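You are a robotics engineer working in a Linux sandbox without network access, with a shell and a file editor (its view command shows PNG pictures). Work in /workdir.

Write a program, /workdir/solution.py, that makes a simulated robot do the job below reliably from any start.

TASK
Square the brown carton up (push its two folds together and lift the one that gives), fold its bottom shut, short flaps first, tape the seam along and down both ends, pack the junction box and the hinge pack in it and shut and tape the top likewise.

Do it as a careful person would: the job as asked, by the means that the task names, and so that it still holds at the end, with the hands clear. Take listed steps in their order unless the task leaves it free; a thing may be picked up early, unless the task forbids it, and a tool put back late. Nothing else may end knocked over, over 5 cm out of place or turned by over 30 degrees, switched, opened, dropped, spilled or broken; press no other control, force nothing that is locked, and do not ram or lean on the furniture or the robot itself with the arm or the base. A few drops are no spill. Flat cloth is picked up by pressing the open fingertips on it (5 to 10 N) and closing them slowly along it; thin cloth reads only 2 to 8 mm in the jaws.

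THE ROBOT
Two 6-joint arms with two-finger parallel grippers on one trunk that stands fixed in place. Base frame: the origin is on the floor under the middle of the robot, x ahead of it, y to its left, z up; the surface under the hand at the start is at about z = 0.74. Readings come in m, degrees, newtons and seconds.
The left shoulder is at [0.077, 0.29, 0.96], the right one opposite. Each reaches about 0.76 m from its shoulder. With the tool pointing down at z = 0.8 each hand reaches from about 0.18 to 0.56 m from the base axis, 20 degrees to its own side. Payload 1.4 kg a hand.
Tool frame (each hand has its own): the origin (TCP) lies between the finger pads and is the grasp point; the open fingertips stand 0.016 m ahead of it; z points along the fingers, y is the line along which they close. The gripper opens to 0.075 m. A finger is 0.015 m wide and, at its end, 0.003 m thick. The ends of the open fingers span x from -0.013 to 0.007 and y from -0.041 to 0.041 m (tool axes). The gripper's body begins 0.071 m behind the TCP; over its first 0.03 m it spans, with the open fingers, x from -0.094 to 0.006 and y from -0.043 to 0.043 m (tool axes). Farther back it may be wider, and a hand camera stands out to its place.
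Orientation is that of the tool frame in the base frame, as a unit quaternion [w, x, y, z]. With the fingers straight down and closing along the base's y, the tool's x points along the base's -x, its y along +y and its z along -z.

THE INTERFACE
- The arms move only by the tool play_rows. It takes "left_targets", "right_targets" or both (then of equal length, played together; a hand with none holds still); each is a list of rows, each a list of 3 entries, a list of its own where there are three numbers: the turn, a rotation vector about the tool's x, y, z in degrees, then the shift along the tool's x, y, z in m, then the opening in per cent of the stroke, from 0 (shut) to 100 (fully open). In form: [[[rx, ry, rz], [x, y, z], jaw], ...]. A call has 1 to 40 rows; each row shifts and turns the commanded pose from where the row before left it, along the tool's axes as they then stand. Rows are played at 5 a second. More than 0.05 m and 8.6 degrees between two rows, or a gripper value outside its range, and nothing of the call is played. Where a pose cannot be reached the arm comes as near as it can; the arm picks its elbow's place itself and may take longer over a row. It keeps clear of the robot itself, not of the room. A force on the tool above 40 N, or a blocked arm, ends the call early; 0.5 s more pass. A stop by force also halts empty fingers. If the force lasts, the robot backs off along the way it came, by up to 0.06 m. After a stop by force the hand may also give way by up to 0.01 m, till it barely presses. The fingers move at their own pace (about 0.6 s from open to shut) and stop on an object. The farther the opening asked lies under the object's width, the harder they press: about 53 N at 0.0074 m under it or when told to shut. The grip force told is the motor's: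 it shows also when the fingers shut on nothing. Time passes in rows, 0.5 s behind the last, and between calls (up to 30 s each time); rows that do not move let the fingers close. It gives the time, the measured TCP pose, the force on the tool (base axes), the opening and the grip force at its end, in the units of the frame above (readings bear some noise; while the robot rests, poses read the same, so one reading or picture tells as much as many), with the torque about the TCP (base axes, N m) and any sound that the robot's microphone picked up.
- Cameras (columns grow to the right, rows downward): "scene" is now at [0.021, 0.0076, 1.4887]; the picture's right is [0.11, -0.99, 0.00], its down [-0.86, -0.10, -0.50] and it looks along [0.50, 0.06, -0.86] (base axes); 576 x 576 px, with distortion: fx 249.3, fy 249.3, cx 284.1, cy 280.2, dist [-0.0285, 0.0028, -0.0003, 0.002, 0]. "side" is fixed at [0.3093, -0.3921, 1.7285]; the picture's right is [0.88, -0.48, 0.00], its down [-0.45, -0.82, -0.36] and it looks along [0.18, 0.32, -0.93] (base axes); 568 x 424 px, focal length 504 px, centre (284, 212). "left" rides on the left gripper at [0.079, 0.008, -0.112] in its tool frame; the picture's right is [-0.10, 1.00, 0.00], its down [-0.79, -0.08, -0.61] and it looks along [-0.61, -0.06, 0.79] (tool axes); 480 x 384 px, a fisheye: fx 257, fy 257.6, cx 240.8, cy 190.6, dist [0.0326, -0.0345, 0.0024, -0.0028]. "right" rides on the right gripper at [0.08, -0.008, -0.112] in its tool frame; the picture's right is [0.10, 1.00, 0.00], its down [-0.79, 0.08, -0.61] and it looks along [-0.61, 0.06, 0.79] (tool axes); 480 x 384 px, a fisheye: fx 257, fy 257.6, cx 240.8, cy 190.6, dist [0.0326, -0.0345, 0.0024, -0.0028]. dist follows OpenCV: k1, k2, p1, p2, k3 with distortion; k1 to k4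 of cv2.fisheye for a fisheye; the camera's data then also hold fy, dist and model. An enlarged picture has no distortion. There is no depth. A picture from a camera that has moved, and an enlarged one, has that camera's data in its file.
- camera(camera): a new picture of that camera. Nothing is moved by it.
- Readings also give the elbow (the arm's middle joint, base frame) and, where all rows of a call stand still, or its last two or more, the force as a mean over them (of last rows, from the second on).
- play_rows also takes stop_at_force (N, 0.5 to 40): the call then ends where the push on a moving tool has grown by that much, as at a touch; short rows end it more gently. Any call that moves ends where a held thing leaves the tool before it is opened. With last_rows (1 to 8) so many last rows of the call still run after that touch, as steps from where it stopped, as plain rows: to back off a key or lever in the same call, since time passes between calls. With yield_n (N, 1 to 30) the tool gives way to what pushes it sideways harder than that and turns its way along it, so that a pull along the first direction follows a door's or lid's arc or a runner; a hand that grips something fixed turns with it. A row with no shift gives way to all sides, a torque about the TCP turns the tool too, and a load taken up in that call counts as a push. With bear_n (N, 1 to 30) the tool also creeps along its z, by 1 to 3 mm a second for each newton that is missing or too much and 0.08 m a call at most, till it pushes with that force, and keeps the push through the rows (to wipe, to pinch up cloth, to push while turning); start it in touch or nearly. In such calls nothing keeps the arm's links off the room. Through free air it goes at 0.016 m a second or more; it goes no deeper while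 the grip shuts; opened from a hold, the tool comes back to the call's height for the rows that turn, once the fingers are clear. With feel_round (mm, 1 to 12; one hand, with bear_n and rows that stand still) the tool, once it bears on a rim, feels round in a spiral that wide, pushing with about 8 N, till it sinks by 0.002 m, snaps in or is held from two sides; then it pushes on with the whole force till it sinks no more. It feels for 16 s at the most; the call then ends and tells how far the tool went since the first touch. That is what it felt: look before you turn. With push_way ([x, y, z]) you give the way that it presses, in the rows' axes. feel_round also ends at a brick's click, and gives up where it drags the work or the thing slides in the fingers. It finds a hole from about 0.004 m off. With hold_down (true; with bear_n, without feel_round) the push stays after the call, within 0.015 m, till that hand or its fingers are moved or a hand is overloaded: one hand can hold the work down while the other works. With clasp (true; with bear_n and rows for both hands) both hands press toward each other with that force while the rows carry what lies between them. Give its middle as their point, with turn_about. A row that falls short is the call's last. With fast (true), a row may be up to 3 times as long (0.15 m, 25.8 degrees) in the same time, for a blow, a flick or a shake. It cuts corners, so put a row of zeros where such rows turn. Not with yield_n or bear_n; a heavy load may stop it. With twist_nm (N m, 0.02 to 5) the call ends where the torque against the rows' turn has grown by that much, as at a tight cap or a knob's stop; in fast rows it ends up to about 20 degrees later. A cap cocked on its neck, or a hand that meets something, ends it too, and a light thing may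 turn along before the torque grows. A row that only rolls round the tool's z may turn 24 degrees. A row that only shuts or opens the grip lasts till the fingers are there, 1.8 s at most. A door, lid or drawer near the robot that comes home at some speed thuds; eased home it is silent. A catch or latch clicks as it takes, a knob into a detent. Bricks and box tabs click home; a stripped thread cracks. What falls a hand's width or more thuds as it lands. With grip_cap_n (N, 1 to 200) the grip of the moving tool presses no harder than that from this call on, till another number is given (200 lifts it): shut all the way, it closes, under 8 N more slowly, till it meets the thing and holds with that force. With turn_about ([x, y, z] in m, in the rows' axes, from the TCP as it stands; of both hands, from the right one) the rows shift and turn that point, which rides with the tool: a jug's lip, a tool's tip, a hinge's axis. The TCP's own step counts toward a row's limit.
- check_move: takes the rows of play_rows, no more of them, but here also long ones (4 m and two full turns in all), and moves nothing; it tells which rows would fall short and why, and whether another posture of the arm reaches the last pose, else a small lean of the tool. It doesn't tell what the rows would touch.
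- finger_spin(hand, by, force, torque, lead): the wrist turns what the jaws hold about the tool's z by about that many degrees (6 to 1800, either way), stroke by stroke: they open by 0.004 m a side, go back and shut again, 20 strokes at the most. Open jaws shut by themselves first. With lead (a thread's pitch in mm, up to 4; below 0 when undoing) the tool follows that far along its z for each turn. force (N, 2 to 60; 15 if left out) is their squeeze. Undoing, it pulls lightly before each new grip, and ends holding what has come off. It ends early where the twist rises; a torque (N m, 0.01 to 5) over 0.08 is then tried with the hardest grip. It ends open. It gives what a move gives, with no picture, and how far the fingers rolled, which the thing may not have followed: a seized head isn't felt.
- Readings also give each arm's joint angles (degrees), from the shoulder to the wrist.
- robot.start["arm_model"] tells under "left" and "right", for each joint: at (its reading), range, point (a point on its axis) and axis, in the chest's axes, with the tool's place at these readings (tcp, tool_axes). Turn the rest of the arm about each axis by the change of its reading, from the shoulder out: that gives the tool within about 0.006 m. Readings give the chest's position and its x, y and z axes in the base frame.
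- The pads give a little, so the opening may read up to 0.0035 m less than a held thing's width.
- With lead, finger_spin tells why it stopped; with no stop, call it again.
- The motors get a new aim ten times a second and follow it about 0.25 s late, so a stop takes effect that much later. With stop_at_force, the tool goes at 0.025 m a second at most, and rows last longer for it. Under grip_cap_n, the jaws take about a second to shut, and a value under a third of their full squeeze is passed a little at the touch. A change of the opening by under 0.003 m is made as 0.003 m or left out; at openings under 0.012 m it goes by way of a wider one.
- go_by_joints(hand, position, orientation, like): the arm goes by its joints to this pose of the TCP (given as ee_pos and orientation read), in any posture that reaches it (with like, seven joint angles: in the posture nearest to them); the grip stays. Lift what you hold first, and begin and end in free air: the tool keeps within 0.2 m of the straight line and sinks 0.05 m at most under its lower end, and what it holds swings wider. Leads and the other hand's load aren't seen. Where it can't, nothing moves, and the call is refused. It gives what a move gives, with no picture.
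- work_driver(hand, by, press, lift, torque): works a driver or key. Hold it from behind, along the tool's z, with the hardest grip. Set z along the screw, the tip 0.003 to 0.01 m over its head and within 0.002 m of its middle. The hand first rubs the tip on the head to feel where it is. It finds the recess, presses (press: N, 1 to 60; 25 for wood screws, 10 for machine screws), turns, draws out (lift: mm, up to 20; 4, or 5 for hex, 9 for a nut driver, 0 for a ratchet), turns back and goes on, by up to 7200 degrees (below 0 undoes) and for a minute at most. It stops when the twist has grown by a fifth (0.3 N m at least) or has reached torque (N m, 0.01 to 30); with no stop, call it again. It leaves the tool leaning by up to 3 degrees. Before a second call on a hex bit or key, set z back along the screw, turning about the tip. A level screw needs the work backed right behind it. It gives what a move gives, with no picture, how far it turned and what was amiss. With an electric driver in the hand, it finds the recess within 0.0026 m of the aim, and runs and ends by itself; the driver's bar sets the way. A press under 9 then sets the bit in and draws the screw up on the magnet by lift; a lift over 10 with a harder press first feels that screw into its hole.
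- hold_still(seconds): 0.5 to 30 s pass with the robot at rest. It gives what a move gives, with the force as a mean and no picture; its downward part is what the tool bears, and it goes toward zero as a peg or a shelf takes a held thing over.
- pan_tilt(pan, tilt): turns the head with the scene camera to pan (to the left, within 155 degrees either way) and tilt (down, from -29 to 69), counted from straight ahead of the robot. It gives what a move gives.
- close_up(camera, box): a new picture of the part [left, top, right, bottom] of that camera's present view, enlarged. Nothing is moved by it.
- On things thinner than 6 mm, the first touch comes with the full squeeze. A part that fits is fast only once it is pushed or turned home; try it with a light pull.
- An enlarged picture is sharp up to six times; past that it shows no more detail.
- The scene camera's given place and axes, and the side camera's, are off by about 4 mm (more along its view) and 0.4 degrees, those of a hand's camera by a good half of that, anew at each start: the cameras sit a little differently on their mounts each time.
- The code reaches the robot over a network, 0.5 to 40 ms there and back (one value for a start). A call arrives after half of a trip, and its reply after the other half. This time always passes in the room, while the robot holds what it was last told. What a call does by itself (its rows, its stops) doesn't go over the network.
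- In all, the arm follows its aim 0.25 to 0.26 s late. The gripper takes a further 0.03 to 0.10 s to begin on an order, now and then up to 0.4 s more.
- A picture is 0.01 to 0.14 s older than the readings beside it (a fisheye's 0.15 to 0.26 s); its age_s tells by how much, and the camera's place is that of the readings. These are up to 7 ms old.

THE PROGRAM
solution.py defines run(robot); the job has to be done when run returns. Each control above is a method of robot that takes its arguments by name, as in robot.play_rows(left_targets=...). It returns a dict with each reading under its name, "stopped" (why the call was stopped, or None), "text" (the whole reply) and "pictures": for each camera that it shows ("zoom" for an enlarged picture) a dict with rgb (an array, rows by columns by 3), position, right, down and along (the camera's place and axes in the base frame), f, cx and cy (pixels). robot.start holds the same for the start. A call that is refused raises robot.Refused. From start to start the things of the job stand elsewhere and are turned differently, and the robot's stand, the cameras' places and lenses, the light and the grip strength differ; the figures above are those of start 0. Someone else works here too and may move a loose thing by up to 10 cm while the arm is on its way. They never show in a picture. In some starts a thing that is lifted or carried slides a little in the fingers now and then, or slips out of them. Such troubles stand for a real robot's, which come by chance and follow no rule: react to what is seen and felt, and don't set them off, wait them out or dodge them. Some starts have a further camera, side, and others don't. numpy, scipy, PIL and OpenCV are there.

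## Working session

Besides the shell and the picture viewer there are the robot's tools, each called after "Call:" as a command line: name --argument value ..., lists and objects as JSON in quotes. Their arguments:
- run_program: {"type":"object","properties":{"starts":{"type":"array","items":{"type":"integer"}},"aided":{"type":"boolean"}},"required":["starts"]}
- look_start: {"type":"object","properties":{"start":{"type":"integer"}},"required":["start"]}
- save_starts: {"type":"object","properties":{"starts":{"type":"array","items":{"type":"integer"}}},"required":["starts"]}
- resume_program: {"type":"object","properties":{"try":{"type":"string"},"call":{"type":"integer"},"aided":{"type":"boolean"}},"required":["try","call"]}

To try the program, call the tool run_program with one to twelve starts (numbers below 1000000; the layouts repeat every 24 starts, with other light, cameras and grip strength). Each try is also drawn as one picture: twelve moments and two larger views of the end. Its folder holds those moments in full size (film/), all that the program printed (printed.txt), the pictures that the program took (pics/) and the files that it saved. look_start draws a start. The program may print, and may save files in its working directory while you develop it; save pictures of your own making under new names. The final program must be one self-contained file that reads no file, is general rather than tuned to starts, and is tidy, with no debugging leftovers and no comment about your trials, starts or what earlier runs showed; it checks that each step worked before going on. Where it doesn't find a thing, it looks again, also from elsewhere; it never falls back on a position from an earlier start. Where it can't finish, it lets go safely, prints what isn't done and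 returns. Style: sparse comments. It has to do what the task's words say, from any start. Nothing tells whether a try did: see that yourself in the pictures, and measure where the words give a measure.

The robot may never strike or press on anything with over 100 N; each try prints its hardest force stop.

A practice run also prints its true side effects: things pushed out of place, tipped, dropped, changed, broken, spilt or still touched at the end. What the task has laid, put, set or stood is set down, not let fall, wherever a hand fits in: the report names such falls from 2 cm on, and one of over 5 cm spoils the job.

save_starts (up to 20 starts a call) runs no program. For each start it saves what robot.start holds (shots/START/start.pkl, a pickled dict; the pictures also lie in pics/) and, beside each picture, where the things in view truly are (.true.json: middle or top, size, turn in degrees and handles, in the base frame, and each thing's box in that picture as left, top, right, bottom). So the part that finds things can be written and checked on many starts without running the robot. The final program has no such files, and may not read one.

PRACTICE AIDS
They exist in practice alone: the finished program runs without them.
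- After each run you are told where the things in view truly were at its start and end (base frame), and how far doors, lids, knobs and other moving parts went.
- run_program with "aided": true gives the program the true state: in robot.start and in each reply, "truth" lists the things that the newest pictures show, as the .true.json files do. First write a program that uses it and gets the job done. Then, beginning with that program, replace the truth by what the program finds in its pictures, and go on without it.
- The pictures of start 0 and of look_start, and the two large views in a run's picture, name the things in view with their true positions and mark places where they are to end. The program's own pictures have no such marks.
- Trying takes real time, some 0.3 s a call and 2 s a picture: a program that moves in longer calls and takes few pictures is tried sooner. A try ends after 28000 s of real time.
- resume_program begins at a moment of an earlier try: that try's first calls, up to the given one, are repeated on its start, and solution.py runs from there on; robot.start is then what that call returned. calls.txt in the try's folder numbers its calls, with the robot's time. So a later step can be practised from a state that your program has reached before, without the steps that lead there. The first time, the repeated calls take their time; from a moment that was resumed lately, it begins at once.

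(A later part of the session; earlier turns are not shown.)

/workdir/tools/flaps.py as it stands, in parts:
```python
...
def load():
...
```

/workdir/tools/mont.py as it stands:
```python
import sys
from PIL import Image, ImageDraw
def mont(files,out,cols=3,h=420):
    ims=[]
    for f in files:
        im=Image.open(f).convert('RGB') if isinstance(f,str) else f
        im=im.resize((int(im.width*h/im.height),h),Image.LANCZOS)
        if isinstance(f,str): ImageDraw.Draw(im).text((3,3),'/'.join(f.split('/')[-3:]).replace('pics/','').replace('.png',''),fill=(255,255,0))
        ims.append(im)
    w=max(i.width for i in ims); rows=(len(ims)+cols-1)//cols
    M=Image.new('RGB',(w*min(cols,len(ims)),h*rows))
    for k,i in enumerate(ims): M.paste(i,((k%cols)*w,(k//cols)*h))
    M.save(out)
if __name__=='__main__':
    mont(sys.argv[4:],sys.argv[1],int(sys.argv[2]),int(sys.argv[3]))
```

```bash
cd /workdir && cat src/shut.py src/turn.py
```

```text
ENDS = dict(left=7, right=5)
ROLLED = 63


def rim(K, angle, i):
    """The middle of the crease of the standing carton's upper flap i; x points inward and z up."""
    W = K @ boards(angle, ())[i % 4][0]
    return pose(at(W, Y * CREASES[i % 2]), rot(Z, heading(W[:3, 2])))


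def astride(flip, lean, tilt):
    """The tool in the axes of a rim, closing across it."""
    return rot(Y, -lean) @ down(flip * 90, tilt)


class Closer(Turner):
    """Shuts the upper end of the standing carton."""

    holding = None

    def fold(self, K, angle, flaps, top=100):
        """Folds both short flaps in, each with the pad of an open finger."""
        bot, start = self.bot, min(flaps[5], flaps[7])

        def hand(s, tilt, a, gap=0.002, force=0.0):
            E = rim(K, angle, ENDS[s])
            R = E[:3, :3] @ astride(SIGN[s], np.interp(a, (0, 60), (25, 35)), tilt)
            point = vec(0.006 * np.clip(tilt / 20, 0, 1), SIGN[s] * 0.019, 0.016)
            T = tip(at(E, rot(Y, a) @ (-gap, -SIGN[s] * 0.022, 0.051)), R, point)
            return pressing(s, T, E[:3, :3] @ rot(Y, max(a - 10, 0)) @ X * force, point) if force else T, point

        def felt(s):
            x, _, z = at(inv(rim(K, angle, ENDS[s])) @ bot.hand(s), hand(s, tilts[s], 0)[1])
            return vec(z - 0.002, x)

        options = np.arange(0, 45, 4)
        tilts = {s: options[np.argmax(np.min([ease(s, np.array([hand(s, tilt, a)[0] for tilt in options]), self.around(K, angle, bent(flaps, {5: a, 7: a}), but=i), 0.038)
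                                              for a in np.linspace(start, top, 4)], 0))] for s, i in ENDS.items()}; print("fold", tilts)
        ready = {s: hand(s, tilts[s], flaps[i], 0.013)[0] for s, i in ENDS.items()}
        self.travel(self.around(K, angle, flaps), dict.fromkeys(SIDES, 85), **{s: shifted(T, Z * 0.05) for s, T in ready.items()})
        bot.play(**{s: bot.line(s, T, speed=0.06) for s, T in ready.items()})
        bot.play(**{s: bot.line(s, hand(s, tilts[s], start, force=1)[0], speed=0.03) for s in SIDES}, jaws=dict.fromkeys(SIDES, 51)); st("touch", *SIDES)
        now, force = start, 2.5
        for _ in range(14):
            aim = min(now + 14, top)
            bot.play(**{s: [blend(bot.cmd[s], hand(s, tilts[s], aim, force=force)[0], t) for t in (0.5, 1)] for s in SIDES})
            now = heading(felt("left") + felt("right")); st(f"fold {now:.0f} {force:.1f}", *SIDES)
            force = np.clip(force + np.clip((aim - now - 3) / 5, -1, 2), 1, 8)
            if now > top - 6:
                break
        self.robot.hold_still(seconds=3)
        bot.play(**{s: [hand(s, tilts[s], top - 25 * t, force=force * max(0, 0.6 - t))[0] for t in np.linspace(0.2, 1, 5)] for s in SIDES})
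        bot.play(**{s: bot.line(s, shifted(bot.cmd[s], Z * 0.075), speed=0.07) for s in SIDES}); st("released", *SIDES)

    def nip(self, K, angle, flaps):
        """Squeezes the right short flap toward its wall so that it stays down."""
        bot, E = self.bot, rim(K, angle, 5)
        options = [(lean, tilt, aside) for lean in (10, 15, 20) for tilt in range(-16, 33, 4) for aside in (0, 0.012, 0.024, 0.036)]
        hand = lambda lean, tilt, aside, inside, h, wide: tip(at(E, (inside, aside, h)), E[:3, :3] @ astride(-1, lean, tilt), vec(0, wide / 2, 0.016))
        way = (0.036, 0.055, 0.056), (0.036, -0.042, 0.056), (0.028, -0.042, 0.029)
        solids = self.around(K, angle, bent(flaps, {5: 180, 7: 95}))
        score = np.min([ease("right", np.array([hand(*o, *w) for o in options]), solids, w[2] + 0.012) for w in way], 0); print("nip", score.max().round(2), options[score.argmax()])
        over, deep, shut = (hand(*options[score.argmax()], *w) for w in way)
        self.travel(self.around(K, angle, flaps), dict(right=75), right=over)
        bot.go("right", pressing("right", deep, -Z * 2), speed=0.04, rest=1); st("deep", *SIDES)
        if bot.force("right")[2] > 12:
            raise Stopped("the hand does not get astride the wall")
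        bot.settle(right=deep)
        bot.go("right", shifted(bot.cmd["right"], (shut - deep)[:3, 3]), jaw=39, rest=25, grip_cap_n=200); st("nipped", *SIDES)
        bot.go("right", deep, over, jaw=75, speed=0.05); st("free", *SIDES)

    def pinch(self, K, angle, flaps, i):
        """Pinches a long flap at its right corner; gives the hand's way between two angles of the flap."""
        bot, E, flip = self.bot, rim(K, angle, i), i - 5
        hand = lambda lead, tilt, a: E @ pose(rot(Y, a) @ (0, -0.086 * flip, 0.057), astride(flip, -max(a, lead), tilt))
        options = [(lead, tilt) for lead in (-12, 0, 12, 24) for tilt in range(0, 100, 5)]
        score = np.min([ease("right", np.array([hand(*o, a) for o in options]) @ pose(-Z * back), self.around(K, angle, bent(flaps, {i: a}), but=i), wide)
                        for a, back, wide in ((flaps[i], 0.05, 0.04), (flaps[i], 0, 0.04), (30, 0.05, 0.02), (45, 0, 0), (ROLLED, 0, 0))], 0)
        score = np.minimum(score, 1) - [abs(lead) / 150 + abs(tilt - 65) / 500 for lead, tilt in options]; print("roll", score.max().round(2), options[score.argmax()])
        way = lambda a: hand(*options[score.argmax()], a)
        self.travel(self.around(K, angle, flaps), dict(right=53), right=way(flaps[i]) @ pose(-Z * 0.05))
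        bot.go("right", way(flaps[i]), speed=0.06)
        bot.grip("right", 0, grip_cap_n=45); st("pinch", *SIDES)
        return lambda a, b, down: [pressing("right", way(a + t * (b - a)), -Z * np.interp(t, (0, 1), down), ORIGIN) for t in np.linspace(0, 1, 2 + int(abs(b - a) / 5))]

    def lid_hold(self, K, h, aside=0.0, u=-0.068):
        return tip(at(K, (u, HEIGHT + h, aside)), down(heading(K[:3, 0]) + 22, np.interp(np.linalg.norm(K[:2, 3] - BASE["left"][:2]), (0.52, 0.56), (50, 60))), vec(0.006, 0, 0.016))

    def straddle(self, K, angle, flaps):
        aside = FLAP / 2 * (np.sin(np.radians(flaps[4])) - np.sin(np.radians(flaps[6])))
        self.travel(self.around(K, angle, flaps), dict(left=100), left=self.lid_hold(K, 0.08, aside)); st("over", "left")
        self.bot.go("left", self.lid_hold(K, 0.045, aside), self.lid_hold(K, 0.035), speed=0.04); st("astride", "left")

    def press(self, K):
        """Presses both long flaps flat with the left hand and keeps it there."""
        self.bot.go("left", pressing("left", self.lid_hold(K, 0.015), -Z * 6), speed=0.04, jaw=75); st("on", "left")
        self.bot.go("left", pressing("left", self.lid_hold(K, 0), -Z * 16), speed=0.05, jaw=55, rest=1); st("on", "left")

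    def shut(self, spot):
        """Folds the short flaps and then the long ones, each time going on from what is seen; ends with the left hand on the lid."""
        for _ in tries(14, "the flaps do not stay shut"):
            self.see_flaps()
            if self.pressed():
                return
            leaning = self.bot.force("left")[2] > 10 and not self.holding
            if not (leaning or self.holding):
                self.turn_to(spot, -107, 1.6)
            K, angle, flaps = self.carton
            (far, right, near, left), after = flaps[4:], {}
            with self.guarded():
                if leaning:
                    self.lift_off()
                    after = {4: min(far, 50), 6: min(near, 50)}
                elif max(far, near) < 22 and min(left, right) < 45:
                    self.fold(K, angle, flaps)
                    after = {5: 55, 7: 55}
                elif far < 22:
                    self.hold_down(-0.025)
                    (self.nip if right < 80 else self.roll_far)(K, angle, flaps)
                    after = {5: 90, 7: 102} if right < 80 else {4: 32}
                else:
                    if near < 22:
                        self.hold_down(0.005)
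                    (self.roll_near if near < 42 else self.straddle)(K, angle, flaps)
                    self.press(self.carton[0])
                    after = dict.fromkeys(range(4, 8), 90)
            self.carton = *self.carton[:2], bent(flaps, after)

    def recover(self):
        self.holding = None
        super().recover()

    def hold_down(self, aside):
        """Holds the left short flap down with the left fingertips, so far beyond its middle."""
        bot, (K, angle, flaps) = self.bot, self.carton
        F = rim(K, angle, 7)
        if not self.holding:
            stations = [(at(F, (0.034, v, h)), self.around(K, angle, bent(flaps, {4: far, 5: 90, 6: near}), but=7))
                        for v, h, far, near in ((-0.025, 0.004, 40, 0), (-0.025, 0.004, 64, 0), (0.005, 0.004, 31, 40), (0.005, 0.07, 31, 40))]
            self.holding = attitude("left", stations, like=down(heading(F[:3, 0]) + 22, 50))[0], None; print("hold", self.holding[0][:, 2].round(1), self.holding[0][:, 0].round(1))
        L, before = self.holding
        hold = lambda v, h: touch(at(F, (0.034, v, h)), Z, L)
        if before == aside:
            return
        if before is None:
            self.travel(self.around(K, angle, flaps), dict(left=0), left=hold(aside, 0.07))
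        else:
            bot.go("left", hold(before, 0.016), speed=0.04)
        over = hold(aside, 0.016 + 0.034 / np.tan(np.radians(np.clip(flaps[7], 45, 90))))
        bot.go("left", over, speed=0.05, rest=1)
        fix = (over - bot.hand("left"))[:3, 3] * (1, 1, 0)
        bot.go("left", shifted(hold(aside, 0), fix), pressing("left", shifted(hold(aside, -0.005), fix), -Z * 3), speed=0.04); st("held", "left")
        self.holding = L, aside

    def let_go(self):
        self.bot.grip("right", 25)
        self.bot.go("right", self.bot.cmd["right"] @ pose(-Z * 0.055)); st("free", *SIDES)

    def roll_far(self, K, angle, flaps):
        way = self.pinch(K, angle, flaps, 4)
        self.bot.play(right=way(flaps[4], ROLLED, (0, 2.5)), rest=20); st("rolled", *SIDES)
        self.bot.play(right=way(ROLLED, 32, (2.5, 0)))
        self.let_go()

    def roll_near(self, K, angle, flaps):
        """Rolls the near flap in and keeps it there till the left hand has caught both long flaps."""
        bot, way = self.bot, self.pinch(K, angle, flaps, 6)
        bot.play(right=way(flaps[6], 42, (0, 3.5))); st("rolled", *SIDES)
        if self.holding:
            bot.go("left", shifted(bot.hand("left") @ pose(-Z * 0.035), Z * 0.055), speed=0.06); st("out", *SIDES)
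            self.holding = None
        bot.play(right=way(42, ROLLED, (3.5, 4))); st("rolled", *SIDES)
        self.straddle(*self.see((K, angle, bent(flaps, {6: ROLLED}))))
        bot.play(right=way(ROLLED, 45, (4, 0))); st("back", *SIDES)
        self.let_go()

    def pressed(self):
        """Whether the left hand rests on the flat lid."""
        K, _, flaps = self.carton
        u, h, aside = at(inv(K) @ self.bot.hand("left"), TIP)
        return min(flaps[4], flaps[6]) > 75 and abs(h - HEIGHT) < 0.012 and abs(aside) < 0.017 and abs(u) < 0.095

    def lift_off(self):
        self.bot.go("left", self.bot.hand("left"), shifted(self.bot.hand("left"), Z * 0.08)); st("off")
        self.rest()


CORNERED = -130


class Turner(Squarer):
    """Stands the carton up, turns it and lays it down."""

    drag = 1.0

    def tip_up(self, K, angle, flaps, spot, yaws):
        """Tips the lying carton up by the upper flap of one end and stands it at a spot."""
        bot = self.bot
        shape = boards(angle, flaps)
        i = max((4, 6), key=lambda i: (K @ shape[4 + i][0])[2, 3])
        facing = heading(-K[:3, 1])
        foot = pose((*at(K, -Y * (HEIGHT if flaps[0] > 45 else CREASES[0] + FLAP))[:2], self.z), rot(Z, facing))
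        carton = lambda F, tilt: F @ pose(R=rot(Y, tilt)) @ inv(foot) @ K
        options = [(s, g, k) for s in (-0.05, -0.025, 0, 0.025, 0.05) for g in range(-45, 50, 15) for k in (1, -1)]
        grips = np.array([shape[4 + i][0] @ pose((s, FLAP / 2 - 0.032, 0), frame(rot(Z, g) @ -Y, k * Z)) for s, g, k in options])

        def hands(F, tilt, out=0.0):
            T = carton(F, np.clip(tilt, 30, 62)) @ grips
            T[:, :, 3] = (carton(F, tilt) @ pose(shape[4 + i][0][:3, 1] * out) @ grips)[:, :, 3]
            return T @ pose(-TIP)

        best = -np.inf,
        for yaw in yaws:
            goal = pose(spot, rot(Z, facing + wrap(yaw + 90 - facing, 180))) @ pose(-X * (SHORT / 2 + BOARD))
            for side in SIDES:
                score = np.min([ease(side, hands(F, tilt, out), self.around(carton(F, tilt), angle, flaps, but=i), 0.04)
                                for F, tilt, out in ((foot, 0, 0.06), (foot, 0, 0), (foot, 30, 0), (goal, 62, 0), (goal, 90, 0), (goal, 90, 0.05))], 0)
                score = np.minimum(score, 1) - [abs(s) * 4 + abs(g) / 200 + abs(yaw - yaws[0]) / 100 for s, g, _ in options]
                if score.max() > best[0]:
                    best = score.max(), side, score.argmax(), goal
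        score, side, n, goal = best; print("stand", round(score, 2), side, options[n], heading(goal[:3, 0]).round())
        hand = lambda *state: hands(*state)[n]
        self.travel(self.around(K, angle, flaps), {side: 66}, **{**REST, side: hand(foot, 0, 0.06)})
        self.carton = carton(goal, 90), angle, bent(flaps, {i: 0})
        bot.go(side, hand(foot, 0), speed=0.06); st("in", side)
        bot.play(**{side: [hand(foot, tilt) for tilt in range(3, 31, 3)]}); st("raised", side)
        bot.grip(side, 0, grip_cap_n=45); st("pinch", side)
        if bot.opening(side) < 0.001:
            raise Stopped("the flap is not in the hand")
        bot.go(side, hand(shifted(foot, Z * 0.025), 30), hand(shifted(goal, Z * 0.025), 62), speed=0.08, spin=25); st("over", side)
        bot.go(side, hand(goal, 62), speed=0.04); st("down", side)
        bot.grip(side, 30); st("loose", side)
        bot.play(**{side: [hand(goal, tilt) for tilt in range(64, 91, 2)]}, jaws={side: 45}); st("stood", side)
        bot.go(side, hand(goal, 90, 0.05), jaw=60, speed=0.06); st("free", side)
        self.rest()

    def stroke(self, K, angle, flaps, by):
        """Turns the shut carton on the spot with a fingertip on each of two opposite walls."""
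        bot, sense = self.bot, np.sign(by)
        yaw = heading(K[:3, 0])
        first = -90 - 14 * sense + wrap(yaw + 90 + 14 * sense, 90)
        by = sense * min(abs(by), 48 - sense * (first + 90))
        out, along = (LONG / 2 + BOARD, 0.04) if abs(wrap(first - yaw, 180)) < 45 else (SHORT / 2 + BOARD, 0.055)
        turns = np.linspace(0, by, 3 + int(abs(by) / 5))
        paths = {}
        for s in SIDES:
            walls = [pose(K[:3, 3], rot(Z, first + t + 180 * (s == "left"))) for t in turns]
            point = lambda n, gap: at(walls[n], (out + gap, sense * along, HEIGHT - 0.025))
            R, score = attitude(s, [(point(n, 0.004), self.around(pose(K[:3, 3], rot(Z, turns[n]) @ K[:3, :3]), angle, flaps)) for n in (0, len(turns) // 2, -1)], like=down(-SIGN[s] * 75, 55)); score < 0.4 and print("!! att", s, round(score, 2))
            paths[s] = [pressing(s, touch(point(n, gap), walls[n][:3, 0], R), -walls[n][:3, 0] * (0 if gap else self.drag))
                        for n, gap in [(0, 0.022)] + [(n, 0) for n in range(len(turns))] + [(-1, 0.022)]]
        self.travel(self.around(K, angle, flaps), dict.fromkeys(SIDES, 0), **{s: p[0] for s, p in paths.items()}); st("ready", *SIDES)
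        bot.play(**{s: bot.line(s, p[1], speed=0.05) + p[2:-1] + p[-2:-1] + bot.line(s, p[-1], start=p[-2]) for s, p in paths.items()}); st(f"turned {yaw + by:.0f}", *SIDES)
        self.carton = nudged(K, vec(0, 0, 0, 0, 0, np.radians(by) * 0.8)), angle, flaps
        return by

    def centre(self, K, angle, flaps, spot, by):
        """Takes the shut carton's left and right corner between the open fingers and slides it to a spot."""
        bot = self.bot
        yaw = wrap(heading(K[:3, 0]) + 90, 180) - 90
        shift = np.r_[spot[:2] - K[:2, 3], 0]
        steps = np.linspace(0, 1, 3 + int(max(abs(by) / 4, np.linalg.norm(shift) / 0.01)))
        paths = {}
        for s in SIDES:
            def hand(t, gap):
                C = pose(K[:3, 3] + t * shift, rot(Z, yaw + t * by + 180 * (s == "left")))
                inward = heading(C[:3, 0]) - 135
                off = np.clip(wrap(-SIGN[s] * 65 - inward), -16, 16)
                R = down(inward + off, 52)
                p = at(C, (LONG / 2 + BOARD, SHORT / 2 + BOARD, HEIGHT - 0.028)) + rot(Z, inward - off) @ X * 0.0375 - rot(Z, inward) @ X * (gap + 0.004)
                return pressing(s, tip(p, R), rot(Z, inward - 10) @ X * (0 if gap else 1 + self.drag))
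            paths[s] = [hand(0, 0.055)] + [hand(t, 0) for t in steps] + [hand(1, 0.065)]
        self.travel(self.around(K, angle, flaps), dict.fromkeys(SIDES, 100), **{s: p[0] for s, p in paths.items()}); st("ready", *SIDES)
        bot.play(**{s: bot.line(s, p[1], speed=0.06) for s, p in paths.items()}); st("clamped", *SIDES)
        bot.play(**{s: p[2:-1] for s, p in paths.items()}, rest=1); st("moved", *SIDES)
        bot.play(**{s: bot.line(s, p[-1], speed=0.08) for s, p in paths.items()}); st(f"centred {yaw + by:.0f} {spot}", *SIDES)
        self.carton = nudged(K, vec(*shift, 0, 0, np.radians(by))), angle, flaps

    def turn(self, spot, by, slack=1.0):
        """Turns the standing carton, and slides it back to the spot while its corners stand right for that."""
        K, angle, flaps = self.carton
        for n in tries(14, "the carton does not turn"):
            yaw, tried = heading(K[:3, 0]), 0
            away, slant = np.linalg.norm((spot[:2] - K[:2, 3]) / (0.025, 0.045)) > slack + n // 9, wrap(yaw - CORNERED, 180)
            turned = abs(by) < 7 * (slack + n // 9)
            if turned and not away:
                return
            with self.guarded():
                if away and -24 < slant < 32:
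                    tried = np.clip(slant + by, -20, 22) - slant
                    self.centre(K, angle, flaps, spot, tried)
                else:
                    tried = self.stroke(K, angle, flaps, -slant if turned else by)
            K, angle, flaps = self.see()
            by -= tried + wrap(heading(K[:3, 0]) - yaw - tried, 180)

    def topple(self, K, angle, flaps):
        """Lays the upside-down carton on its side: the left hand tips it, the right one stops its foot and then lets it down."""
        bot = self.bot
        tall, wide = HEIGHT + CREASES[0] + FLAP, SHORT + 2 * BOARD
        foot = pose((*K[:2, 3], self.z), rot(Z, -90 + wrap(heading(K[:3, 0]), 180))) @ pose(X * wide / 2)
        tilted = lambda a: foot @ pose(R=rot(Y, a))
        solids = lambda a: self.around(tilted(a) @ inv(foot) @ K, angle, flaps)
        spots = dict(push=(vec(-wide, 0, tall - 0.025), -X), stop=(vec(0, 0, 0.006), X), catch=(vec(-0.095, 0, tall), Z))
        place = lambda name, a, gap: at(tilted(a), spots[name][0] + spots[name][1] * gap)
        L, _ = attitude("left", [(place("push", a, 0.004), solids(a)) for a in (0, 45)], like=down(-70, 55))
        R, score = attitude("right", [(place("stop", 0, 0.004), solids(20))], like=down(70, 58) @ rot(Z, -90))
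        level = np.array([rot(tilted(68)[:3, 2], spin) @ down(heading(-foot[:3, 0]), lean) for spin in (0, -15, 15, -30, 30, -45, 45) for lean in (45, 35, 25)])
        C, score = attitude("right", [(place("catch", a, 0.01), solids(a)) for a in (40, 75)], 0.05, like=level[0], among=level); print("catch", round(score, 2))
        finger = lambda name, a, gap=0.0: touch(place(name, a, gap), tilted(a)[:3, :3] @ spots[name][1], dict(push=L, stop=R, catch=C)[name])
        self.travel(solids(0), dict.fromkeys(SIDES, 0), left=finger("push", 0, 0.025), right=shifted(finger("stop", 0, 0.025), Z * 0.02))
        bot.play(left=bot.line("left", finger("push", 0, 0.008), speed=0.05), right=bot.line("right", finger("stop", 0, 0.015), finger("stop", 0, 0.004), speed=0.05)); st("ready", *SIDES)
        self.carton = tilted(90) @ inv(foot) @ K, angle, flaps
        bot.play(left=[finger("push", a) for a in range(0, 23, 2)]); st("tilted", *SIDES)
        out = shifted(finger("stop", 0, 0.11), Z * 0.04)
        bot.go("right", out)
        bot.go("right", shifted(out, Z * 0.19), shifted(finger("catch", 60), Z * 0.05), finger("catch", 42, 0.008), jaw=66); st("catch", *SIDES)
        bot.play(left=[finger("push", a) for a in range(24, 45, 2)]); st("tipped", *SIDES)
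        for r in (range(42, 60, 3), range(60, 76, 3)):
            bot.play(left=bot.line("left", finger("push", 44, 0.04)), right=[finger("catch", a) for a in r]); st("down", *SIDES)
        bot.go("right", shifted(finger("catch", 75), foot[:3, 0] * 0.08 + Z * 0.01)); st("free", *SIDES)
        self.rest()

    def turn_to(self, spot, yaw, slack=1.0):
        self.turn(spot, wrap(yaw - heading(self.carton[0][:3, 0]), 180), slack)

    def upright(self):
        return self.carton[0][2, 1] > 0.7

    def stand(self, spot, yaws):
        """Stands the lying carton up, with the end on top that counted as its bottom."""
        self.carton = upended(*self.carton)
        for _ in tries(4, "the carton does not stand up"):
            lying = self.carton
            with self.guarded():
                self.tip_up(*lying, spot, yaws)
            self.see(self.carton, lying)
            if self.upright():
                return

    def lay_down(self):
        for _ in tries(4, "the carton does not lie down"):
            self.turn_to(self.spot + Y * 0.05, -177)
            standing = self.carton
            with self.guarded():
                self.topple(*standing)
            self.see(self.carton, standing)
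            if not self.upright():
                return
```

```bash
cd /workdir && ls runs/119_start7 | head -30; sed -n '/DONE turn the carton/,$p' runs/119_start7/out.txt | cut -c1-220 | head -40; cat tools/sum.py
```

```text
calls.txt
film
film.png
log.pkl
out.txt
pics
printed.txt
roll0254.pkl
roll0257.pkl
roll0259.pkl
roll0261.pkl
roll0263.pkl
roll0265.pkl
roll0267.pkl
roll0269.pkl
roll0271.pkl
roll0273.pkl
roll0380.pkl
roll0383.pkl
roll0385.pkl
roll0387.pkl
roll0389.pkl
roll0391.pkl
roll0393.pkl
roll0395.pkl
roll0397.pkl
roll0399.pkl
see043.pkl
see089.pkl
see094.pkl
DONE turn the carton over 460 824
[462] see [ 0.497 -0.034] -53 err [ 5 2 -6] [0 0 0] a 88/88 f [0 0 0 0]/[1 1 1 1]
!! again hinge pack 0.6735841631889343
HALT the hinge pack is not to be seen
[472] see [ 0.497 -0.034] -53 err [ 5 2 -6] [0 0 0] a 88/88 f [0 0 0 0]/[1 1 1 1]
#!/usr/bin/env python3
"""sum.py [pattern] [n] [run]: last n filtered lines of each start of the newest run, and v/a.png of each start's last zoom"""
import sys,glob,re,subprocess
pat=sys.argv[1] if len(sys.argv)>1 else '!!|HALT|Error'
n=int(sys.argv[2]) if len(sys.argv)>2 else 10
run=sys.argv[3] if len(sys.argv)>3 else sorted(glob.glob('/workdir/runs/*'))[-1].split('/')[-1][:3]
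last=[]
for d in sorted(glob.glob(f'/workdir/runs/{run}*')):
    L=[re.sub(r'\[ ','[',re.sub(' +',' ',l.strip()))[:90] for l in open(d+'/out.txt') if re.search(pat,l)]
    print('##',d.split('/')[-1],f'({len(L)})',' | '.join(L[-n:]))
    last+=sorted(glob.glob(d+'/pics/*zoom.png'),key=lambda f:int(f.split('/')[-1].split('_')[0]))[-1:]
subprocess.run(['python3','/workdir/tools/mont.py','/workdir/v/a.png',str(min(6,len(last))),'280',*last])
```

```bash
cd /workdir && ls runs/119_start7/pics | tail -8; python3 tools/mont.py v/a.png 3 520 $(ls runs/119_start7/pics/46[3-9]*zoom.png); python3 tools/sum.py 'xxx' 1 119 >/dev/null; cp v/a.png v/b.png;  python3 tools/mont.py v/a.png 3 520 $(ls runs/119_start7/pics/46[3-9]*zoom.png); cat src/square.py | sed -n 1,75p
```

```text
514_zoom.json
514_zoom.png
516_zoom.json
516_zoom.png
517_zoom.json
517_zoom.png
523_zoom.json
523_zoom.png


class Squarer(Packer):
    """Opens the flat carton."""

    def flat(self):
        K, angle, flaps = self.carton
        yaw = heading(K[:3, 0])
        return pose((*at(K, -X * arc(SHORT / 2, angle)[0])[:2], self.z), rot(Z, yaw)), yaw, angle, flaps

    def flat_way(self, K):
        """Steps that bring the flat carton between the hands, clear of the leaflet and the gun."""
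        ring = np.array([(u, v, 0) for u in np.linspace(-0.17, 0.17, 11) for v in np.linspace(-0.12, 0.12, 9) if max(abs(u) - 0.16, abs(v) - 0.11) > 0])
        gun = self.fixtures()[1:]

        def cost(x):
            F = planar(x, self.z)
            lacks = (0.045 - distance(at(F, ring), [self.leaflet]).min(), 0.05 - distance(at(F, ring), gun).min(), -at(inv(self.bench) @ F, (0.055, -0.15, 0))[0])
            off = np.r_[(at(F, -0.07 * X)[:2] - (0.47, self.spot[1] - 0.02)) / (0.08, 0.1), wrap(x[2] + 86) / 22]
            return np.linalg.norm(off) + (np.maximum(lacks, 0) ** 2 / vec(0.025, 0.04, 0.02) ** 2).sum()

        way, steps = [vec(*K[:2, 3], heading(K[:3, 0]))], (np.indices((3, 3, 3)).reshape(3, -1).T - 1) * (0.01, 0.01, 3)
        while cost(best := min(way[-1] + steps, key=cost)) < cost(way[-1]) - 0.01:
            way.append(best)
        return np.array([planar(x, self.z + 0.008) for x in way])

    def slide(self, way):
        """Drags the flat carton along its way under the fingertips, as far as both hands reach."""
        bot, solids = self.bot, self.around()
        marks = np.array([(u, v, 0) for u in np.linspace(-0.145, 0.145, 7) for v in (-0.09, -0.03, 0.03, 0.09)])
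        paths, reach = {}, {}
        for s in SIDES:
            out = carried(way, marks) - BASE[s]
            paths[s] = np.array([[tip(BASE[s] + d, down(heading(d), np.interp(np.hypot(*d[:2]), (0.3, 0.5), (10, 30)))) for d in row] for row in out])
            reach[s] = np.cumprod((ease(s, paths[s], solids[1:], 0.022) > 0.4) & (carried(inv(self.bench) @ way, marks)[..., 0] > 0.025), 0).sum(0)

        def merit(pair):
            n = min(reach[s][i] for s, i in zip(SIDES, pair))
            hands = [carried(paths[s][:n + 1:3, i], hull(0.022)[0][::2]) for s, i in zip(SIDES, pair)]
            return n * min(np.linalg.norm(np.diff(marks[list(pair)], axis=0)), 0.22) ** 2 * (np.linalg.norm(hands[0][:, None] - hands[1][:, :, None], axis=-1).min() > 0.045)

        pair = max(np.ndindex(len(marks), len(marks)), key=merit)
        chosen = dict(zip(SIDES, pair)) if merit(pair) else dict(right=np.argmax(reach["right"] - np.linalg.norm(marks, axis=1) * 100))
        paths = {s: paths[s][:min(reach[s][i] for s, i in chosen.items()), i] for s, i in chosen.items()}; print("slide", len(way), {s: (marks[i][:2].round(2).tolist(), len(paths[s])) for s, i in chosen.items()})
        self.travel(solids, dict.fromkeys(paths, 30), **{s: shifted(p[0], Z * 0.03) for s, p in paths.items()})
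        travel = {s: np.linalg.norm((p[-1] - p[0])[:3, 3]) + 0.001 for s, p in paths.items()}
        press = {s: 3 + 6 * travel[s] / max(travel.values()) for s in paths}
        bot.play(**{s: bot.line(s, shifted(p[0], -Z * 0.005), pressing(s, p[0], -Z * press[s]), speed=0.07)
                    + [pressing(s, T, ((T - P)[:3, 3] * 22 - Z) * press[s]) for P, T in zip(p, p[1:])] for s, p in paths.items()}, rest=1)
        bot.play(**{s: bot.line(s, bot.hand(s), shifted(bot.hand(s), Z * 0.05)) for s in paths})
        self.travel(solids, **REST)
        self.carton = way[len(paths["right"]) - 1] @ inv(way[0]) @ self.carton[0], *self.carton[1:]

    def zones(self, way):
        return ([(F, vec(0.17, 0.12, 0.1)) for F in way[::-3]] + [(way[-1] @ pose(-X * 0.25), vec(0.1, 0.06, 0.1))]
                + [(pose(self.spot + Y * 0.03, rot(Z, yaw)), vec(0.15, 0.07, 0.1)) for yaw in range(0, 180, 45)])

    def lay_out(self):
        """Clears the goods away and brings the flat carton between the hands."""
        for n in range(3):
            zones = self.zones(self.flat_way(self.carton[0]))
            for name in sorted(GOODS, key=lambda name: self.things[name][0][0, 3]):
                if self.parking(name, self.things[name][1], zones)[1] > (0.04 if n else 0.015):
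                    self.park(name, zones)
            way = self.flat_way(self.see()[0])
            if len(way) < 5 + 2 * n and at(inv(self.bench) @ way[0], (0.055, -0.138, 0))[0] > 0 or len(way) < 2:
                return
            with self.guarded():
                self.slide(way)
            self.see()

    def take_flap(self, height):
        """The upper long flap juts over the lower short one: a finger feels for the bench, rubs the flap's edge up, and the hand shuts on it."""
        bot, solids = self.bot, self.around(*self.carton)
        C, yaw, *_ = self.flat()ls: cannot access 'runs/119_start7/pics/46[3-9]*zoom.png': No such file or directory
Traceback (most recent call last):
  File "/workdir/tools/mont.py", line 15, in <module>
    mont(sys.argv[4:],sys.argv[1],int(sys.argv[2]),int(sys.argv[3]))
    ~~~~^^^^^^^^^^^^^^^^^^^^^^^^^^^^^^^^^^^^^^^^^^^^^^^^^^^^^^^^^^^^
  File "/workdir/tools/mont.py", line 10, in mont
    w=max(i.width for i in ims); rows=(len(ims)+cols-1)//cols
ValueError: max() iterable argument is empty
ls: cannot access 'runs/119_start7/pics/46[3-9]*zoom.png': No such file or directory
Traceback (most recent call last):
  File "/workdir/tools/mont.py", line 15, in <module>
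    mont(sys.argv[4:],sys.argv[1],int(sys.argv[2]),int(sys.argv[3]))
    ~~~~^^^^^^^^^^^^^^^^^^^^^^^^^^^^^^^^^^^^^^^^^^^^^^^^^^^^^^^^^^^^
  File "/workdir/tools/mont.py", line 10, in mont
    w=max(i.width for i in ims); rows=(len(ims)+cols-1)//cols
ValueError: max() iterable argument is empty
```

View /workdir/v/a.png

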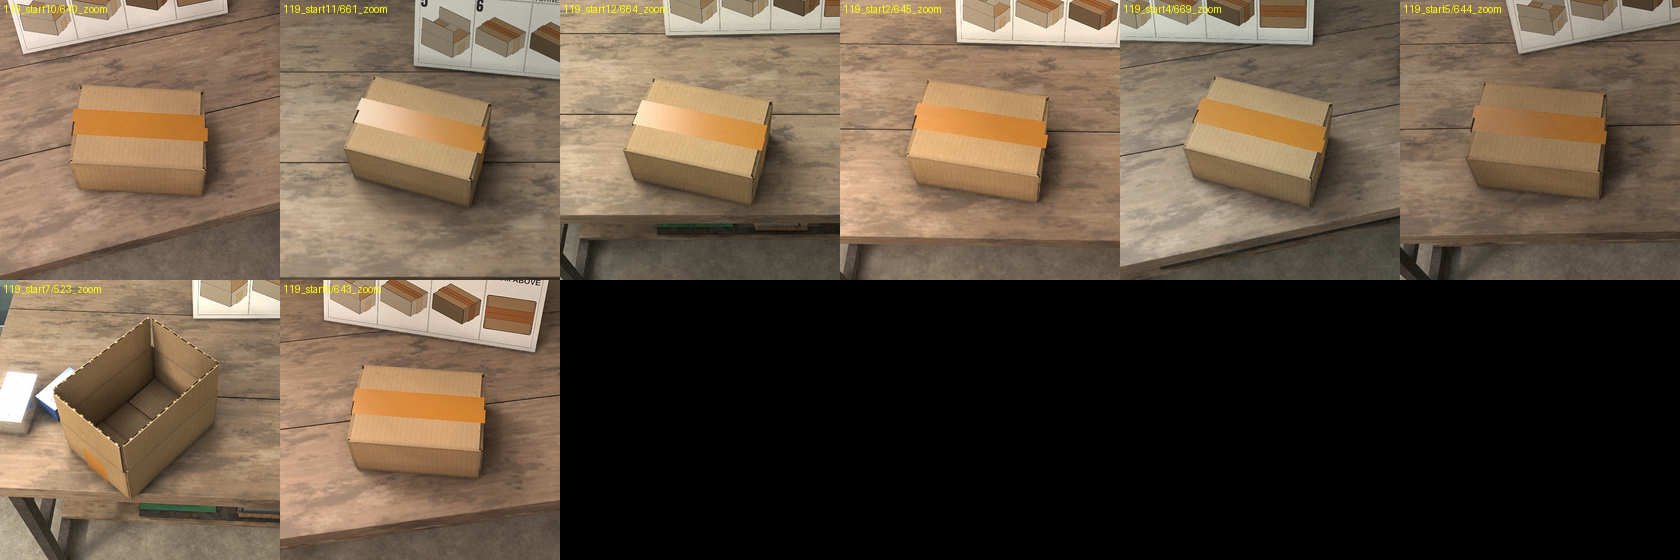

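View /workdir/v/b.png

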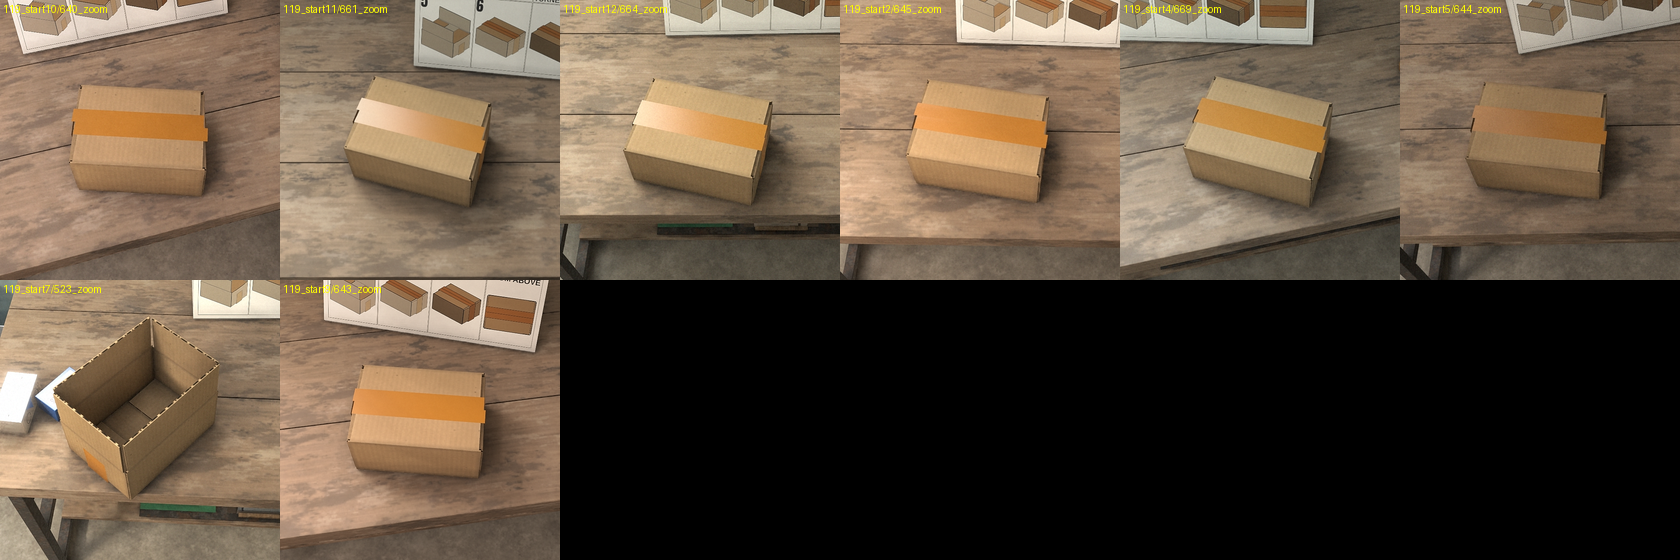

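```bash
cd /workdir && sed -n '1,/DONE square/p' runs/119_start7/out.txt | cut -c1-200 | head -40; grep -n '!!' runs/119_start7/out.txt | cut -c1-200
```

```text
calib [256, 183, 187, 156, 81, 88, 161, 54, 232, 222, 130, 102, 124, 94, 87, 22, 245, 190, 48, 23] [1.  1.6] z 0.7297 [array([ 1.4, -0.3, -0.7,  0.7,  1.6,  2.4]), array([ 0.2, -0.2, -0.1, -5. , -0.3,
spot [ 0.49   -0.05    0.7297] [ 0.49   -0.05    0.7297]
DONE find the things 42 48
[43] see [ 0.492 -0.343] -92 err [10 0 -6] [0 0 1] a 2/2 f [0 0 0 0]/[0 0 0 0]
grasp 0.86 0 (0, 24, 0)
49 taken K482,-344,809 ypr-92,0,0 a2 f0,0,0,0,0,0,0,0 L-273,-36,-67 F-2,2,1 o53
!! stopped stopped in row 14 (left hand): the held thing left the tool; the commanded pose is now the
57 down L-268,-31,-57 F0,0,2 o0
!! recover the thing has left the hand
!! again junction box 0.5015007257461548
grasp -1.12 0 (0, 60, 0)
draw left 0.0 [ 0.     -0.0225  0.016 ] [ 0.43 -0.25 -0.87]
71 hinge pack 606,-20,753 84.0 0 pad 7,4,9 F -2,1,6 
72 hinge pack 526,24,753 84.0 0 pad 7,6,7 F 4,-2,5 
grasp 0.41 0 (0, 36, 0)
79 taken L-363,37,-75 F2,0,2 o50
83 down L-417,85,-76 F0,0,0 o50
[89] see [ 0.492 -0.343] -92 err [10 1 -6] [0 0 1] a 2/2 f [0 0 0 0]/[0 0 0 0]
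slide 21 {'left': ([-0.14, -0.09], 2), 'right': ([0.0, 0.09], 2)}
[94] see [ 0.485 -0.333] -90 err [ 9 0 -6] [0 0 0] a 2/2 f [0 0 0 0]/[0 0 0 0]
[95] see [ 0.485 -0.333] -90 err [ 9 0 -6] [0 0 1] a 2/2 f [0 0 0 0]/[0 0 0 0]
slide 20 {'left': ([-0.14, -0.09], 2), 'right': ([0.0, 0.09], 2)}
[100] see [ 0.478 -0.32 ] -88 err [ 9 1 -6] [0 0 0] a 2/2 f [0 0 0 0]/[0 0 0 0]
[101] see [ 0.478 -0.32 ] -88 err [ 9 1 -6] [0 0 0] a 2/2 f [0 0 0 0]/[0 0 0 0]
slide 19 {'left': ([-0.14, -0.09], 1), 'right': ([0.0, 0.09], 1)}
[106] see [ 0.481 -0.321] -87 err [ 9 1 -6] [0 0 0] a 2/2 f [0 0 0 0]/[0 0 0 0]
!l-7 !l-5 109 table 41 3.0 K470,-321,809 ypr-87,0,0 a2 L3,36,-46 F0,-3,22 o0 R56,-95,-52 F-15,5,25 o74
111 hook -116 0.9 R58,-77,-45 F-3,-1,2 o75
112 hook -115 1.1 R57,-76,-45 F-4,0,1 o75
113 hook -114 0.8 R57,-75,-45 F-4,0,4 o75
114 hook -114 1.0 R57,-75,-45 F-5,-1,1 o75
115 rubbed R59,-33,7 F1,0,-2 o75
117 pinch R55,-81,-23 F2,1,-2 o0
!l-7 !! recover the flap is not in the hand
[124] see [ 0.484 -0.328] -87 err [ 9 0 -6] [0 0 0] a 2/2 f [0 0 0 0]/[0 0 0 0]
[125] see [ 0.484 -0.328] -87 err [ 9 0 -6] [0 0 0] a 2/2 f [0 0 0 0]/[0 0 0 0]
slide 19 {'left': ([-0.14, -0.09], 1), 'right': ([0.0, 0.09], 1)}
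[130] see [ 0.489 -0.329] -86 err [ 9 0 -6] [0 0 0] a 2/2 f [0 0 0 0]/[0 0 1 0]
[131] see [ 0.489 -0.329] -86 err [ 9 1 -6] [0 0 0] a 2/2 f [0 0 0 0]/[0 0 1 0]
slide 20 {'left': ([-0.14, -0.09], 2), 'right': ([0.0, 0.09], 2)}
7:!! stopped stopped in row 14 (left hand): the held thing left the tool; the commanded pose is now the
9:!! recover the thing has left the hand
10:!! again junction box 0.5015007257461548
34:!l-7 !! recover the flap is not in the hand
158:!! stopped stopped in row 10 (right hand): the held thing left the tool; the commanded pose is now th
159:!! recover stopped in row 10 (right hand)
161:!! again tape gun 0.0
168:!! again tape gun 0.0
196:!! route right 6.7 24
204:!! again carton 0.8356584
227:!! again hinge pack 0.6735841631889343
```

```bash
cd /workdir && cat > /tmp/g.py <<E
import pickle,sys
for run in sys.argv[1:]:
    L=pickle.load(open(f'/workdir/runs/{run}/log.pkl','rb'))
    last={}
    for e in L:
        for n in ('hinge pack','junction box'):
            k=[x for x in e['truth'] if n in x]
            if not k: continue
            t=e['truth'][k[0]]; v=(round(t['centre'][0],2),round(t['centre'][1],2),round(t['centre'][2],2),round(t['yaw']/5)*5,round(t['tilt']/10)*10)
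            if last.get(n)!=v: print(run,e['n'],n,v); last[n]=v
E
python3 /tmp/g.py 119_start7 119_start4; grep -B3 -A3 'again carton' runs/119_start5/out.txt | cut -c1-200
```

```text
119_start7 1 hinge pack (0.61, -0.02, 0.75, 85, 0)
119_start7 1 junction box (0.45, -0.06, 0.76, 105, 0)
119_start7 50 junction box (0.45, -0.06, 0.79, 105, 0)
119_start7 51 junction box (0.58, 0.17, 0.76, 165, 0)
119_start7 72 hinge pack (0.53, 0.02, 0.75, 85, 0)
119_start7 80 hinge pack (0.53, 0.03, 0.78, 85, 0)
119_start7 81 hinge pack (0.57, 0.07, 0.78, 155, 0)
119_start7 82 hinge pack (0.57, 0.07, 0.76, 155, 0)
119_start7 83 hinge pack (0.57, 0.07, 0.75, 155, 0)
119_start7 430 hinge pack (0.59, 0.09, 0.75, 130, 0)
119_start4 1 hinge pack (0.58, 0.19, 0.77, -120, 0)
119_start4 1 junction box (0.41, 0.2, 0.77, -165, 0)
119_start4 50 junction box (0.42, 0.2, 0.81, -165, 0)
119_start4 51 junction box (0.51, 0.31, 0.81, -180, 0)
119_start4 52 junction box (0.51, 0.31, 0.78, -180, 0)
119_start4 53 junction box (0.52, 0.31, 0.77, -180, 0)
119_start4 344 hinge pack (0.49, 0.22, 0.77, -120, 0)
119_start4 352 hinge pack (0.49, 0.22, 0.8, -120, 0)
119_start4 353 hinge pack (0.52, 0.21, 0.81, 170, 0)
119_start4 354 hinge pack (0.51, 0.21, 0.78, 170, 0)
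119_start4 355 hinge pack (0.51, 0.21, 0.77, 170, 0)
119_start4 368 hinge pack (0.51, 0.21, 0.79, 165, 0)
119_start4 369 hinge pack (0.47, -0.01, 0.97, 125, 30)
119_start4 370 hinge pack (0.45, -0.01, 0.81, 125, 10)
119_start4 371 hinge pack (0.44, -0.01, 0.8, 125, 10)
119_start4 372 hinge pack (0.44, -0.01, 0.77, 130, 0)
119_start4 387 junction box (0.52, 0.31, 0.81, -180, 0)
119_start4 388 junction box (0.47, -0.02, 0.98, 125, 20)
119_start4 389 junction box (0.48, 0.01, 0.81, 125, 20)
119_start4 390 hinge pack (0.44, -0.01, 0.77, 130, 10)
119_start4 390 junction box (0.49, 0.01, 0.8, 125, 20)
119_start4 391 hinge pack (0.44, -0.01, 0.77, 125, 10)
119_start4 391 junction box (0.49, 0.01, 0.78, 130, 0)
119_start4 392 hinge pack (0.44, -0.01, 0.77, 130, 0)
119_start4 401 hinge pack (0.43, 0.03, 0.77, 75, 0)
119_start4 401 junction box (0.48, -0.01, 0.78, 75, 0)
119_start4 530 hinge pack (0.46, 0.06, 0.77, 120, 0)
119_start4 530 junction box (0.51, 0.07, 0.78, 120, 0)
119_start4 533 hinge pack (0.47, 0.06, 0.77, 130, 0)
119_start4 533 junction box (0.52, 0.08, 0.78, 130, 0)
119_start4 536 hinge pack (0.5, 0.01, 0.77, -130, 0)
119_start4 536 junction box (0.47, 0.06, 0.78, -130, 0)
119_start4 538 hinge pack (0.5, 0.0, 0.77, -130, 0)
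119_start4 538 junction box (0.47, 0.05, 0.78, -130, 0)
119_start4 539 hinge pack (0.5, 0.01, 0.77, -130, 0)
119_start4 539 junction box (0.47, 0.06, 0.78, -130, 0)
119_start4 540 hinge pack (0.49, -0.08, 0.77, -115, 0)
119_start4 540 junction box (0.45, -0.04, 0.78, -115, 0)
119_start4 541 junction box (0.44, -0.04, 0.78, -115, 0)
contents 0.0095
385 junction box -30,-13,-45 131.0 88 
DONE pack the goods 385 669
!! again carton 0.670017951083298
<carton 0.93> [389] see [ 0.48 -0.024] -52 err [10 -2 -9] [0 0 0] a 87/87 f [0 0 0 0]/[1 1 1 1]
flaps [0. 0. 0. 0.]
390 ready L-120,11,-50 F-1,1,1 o0 R132,11,31 F-4,2,2 o0
```

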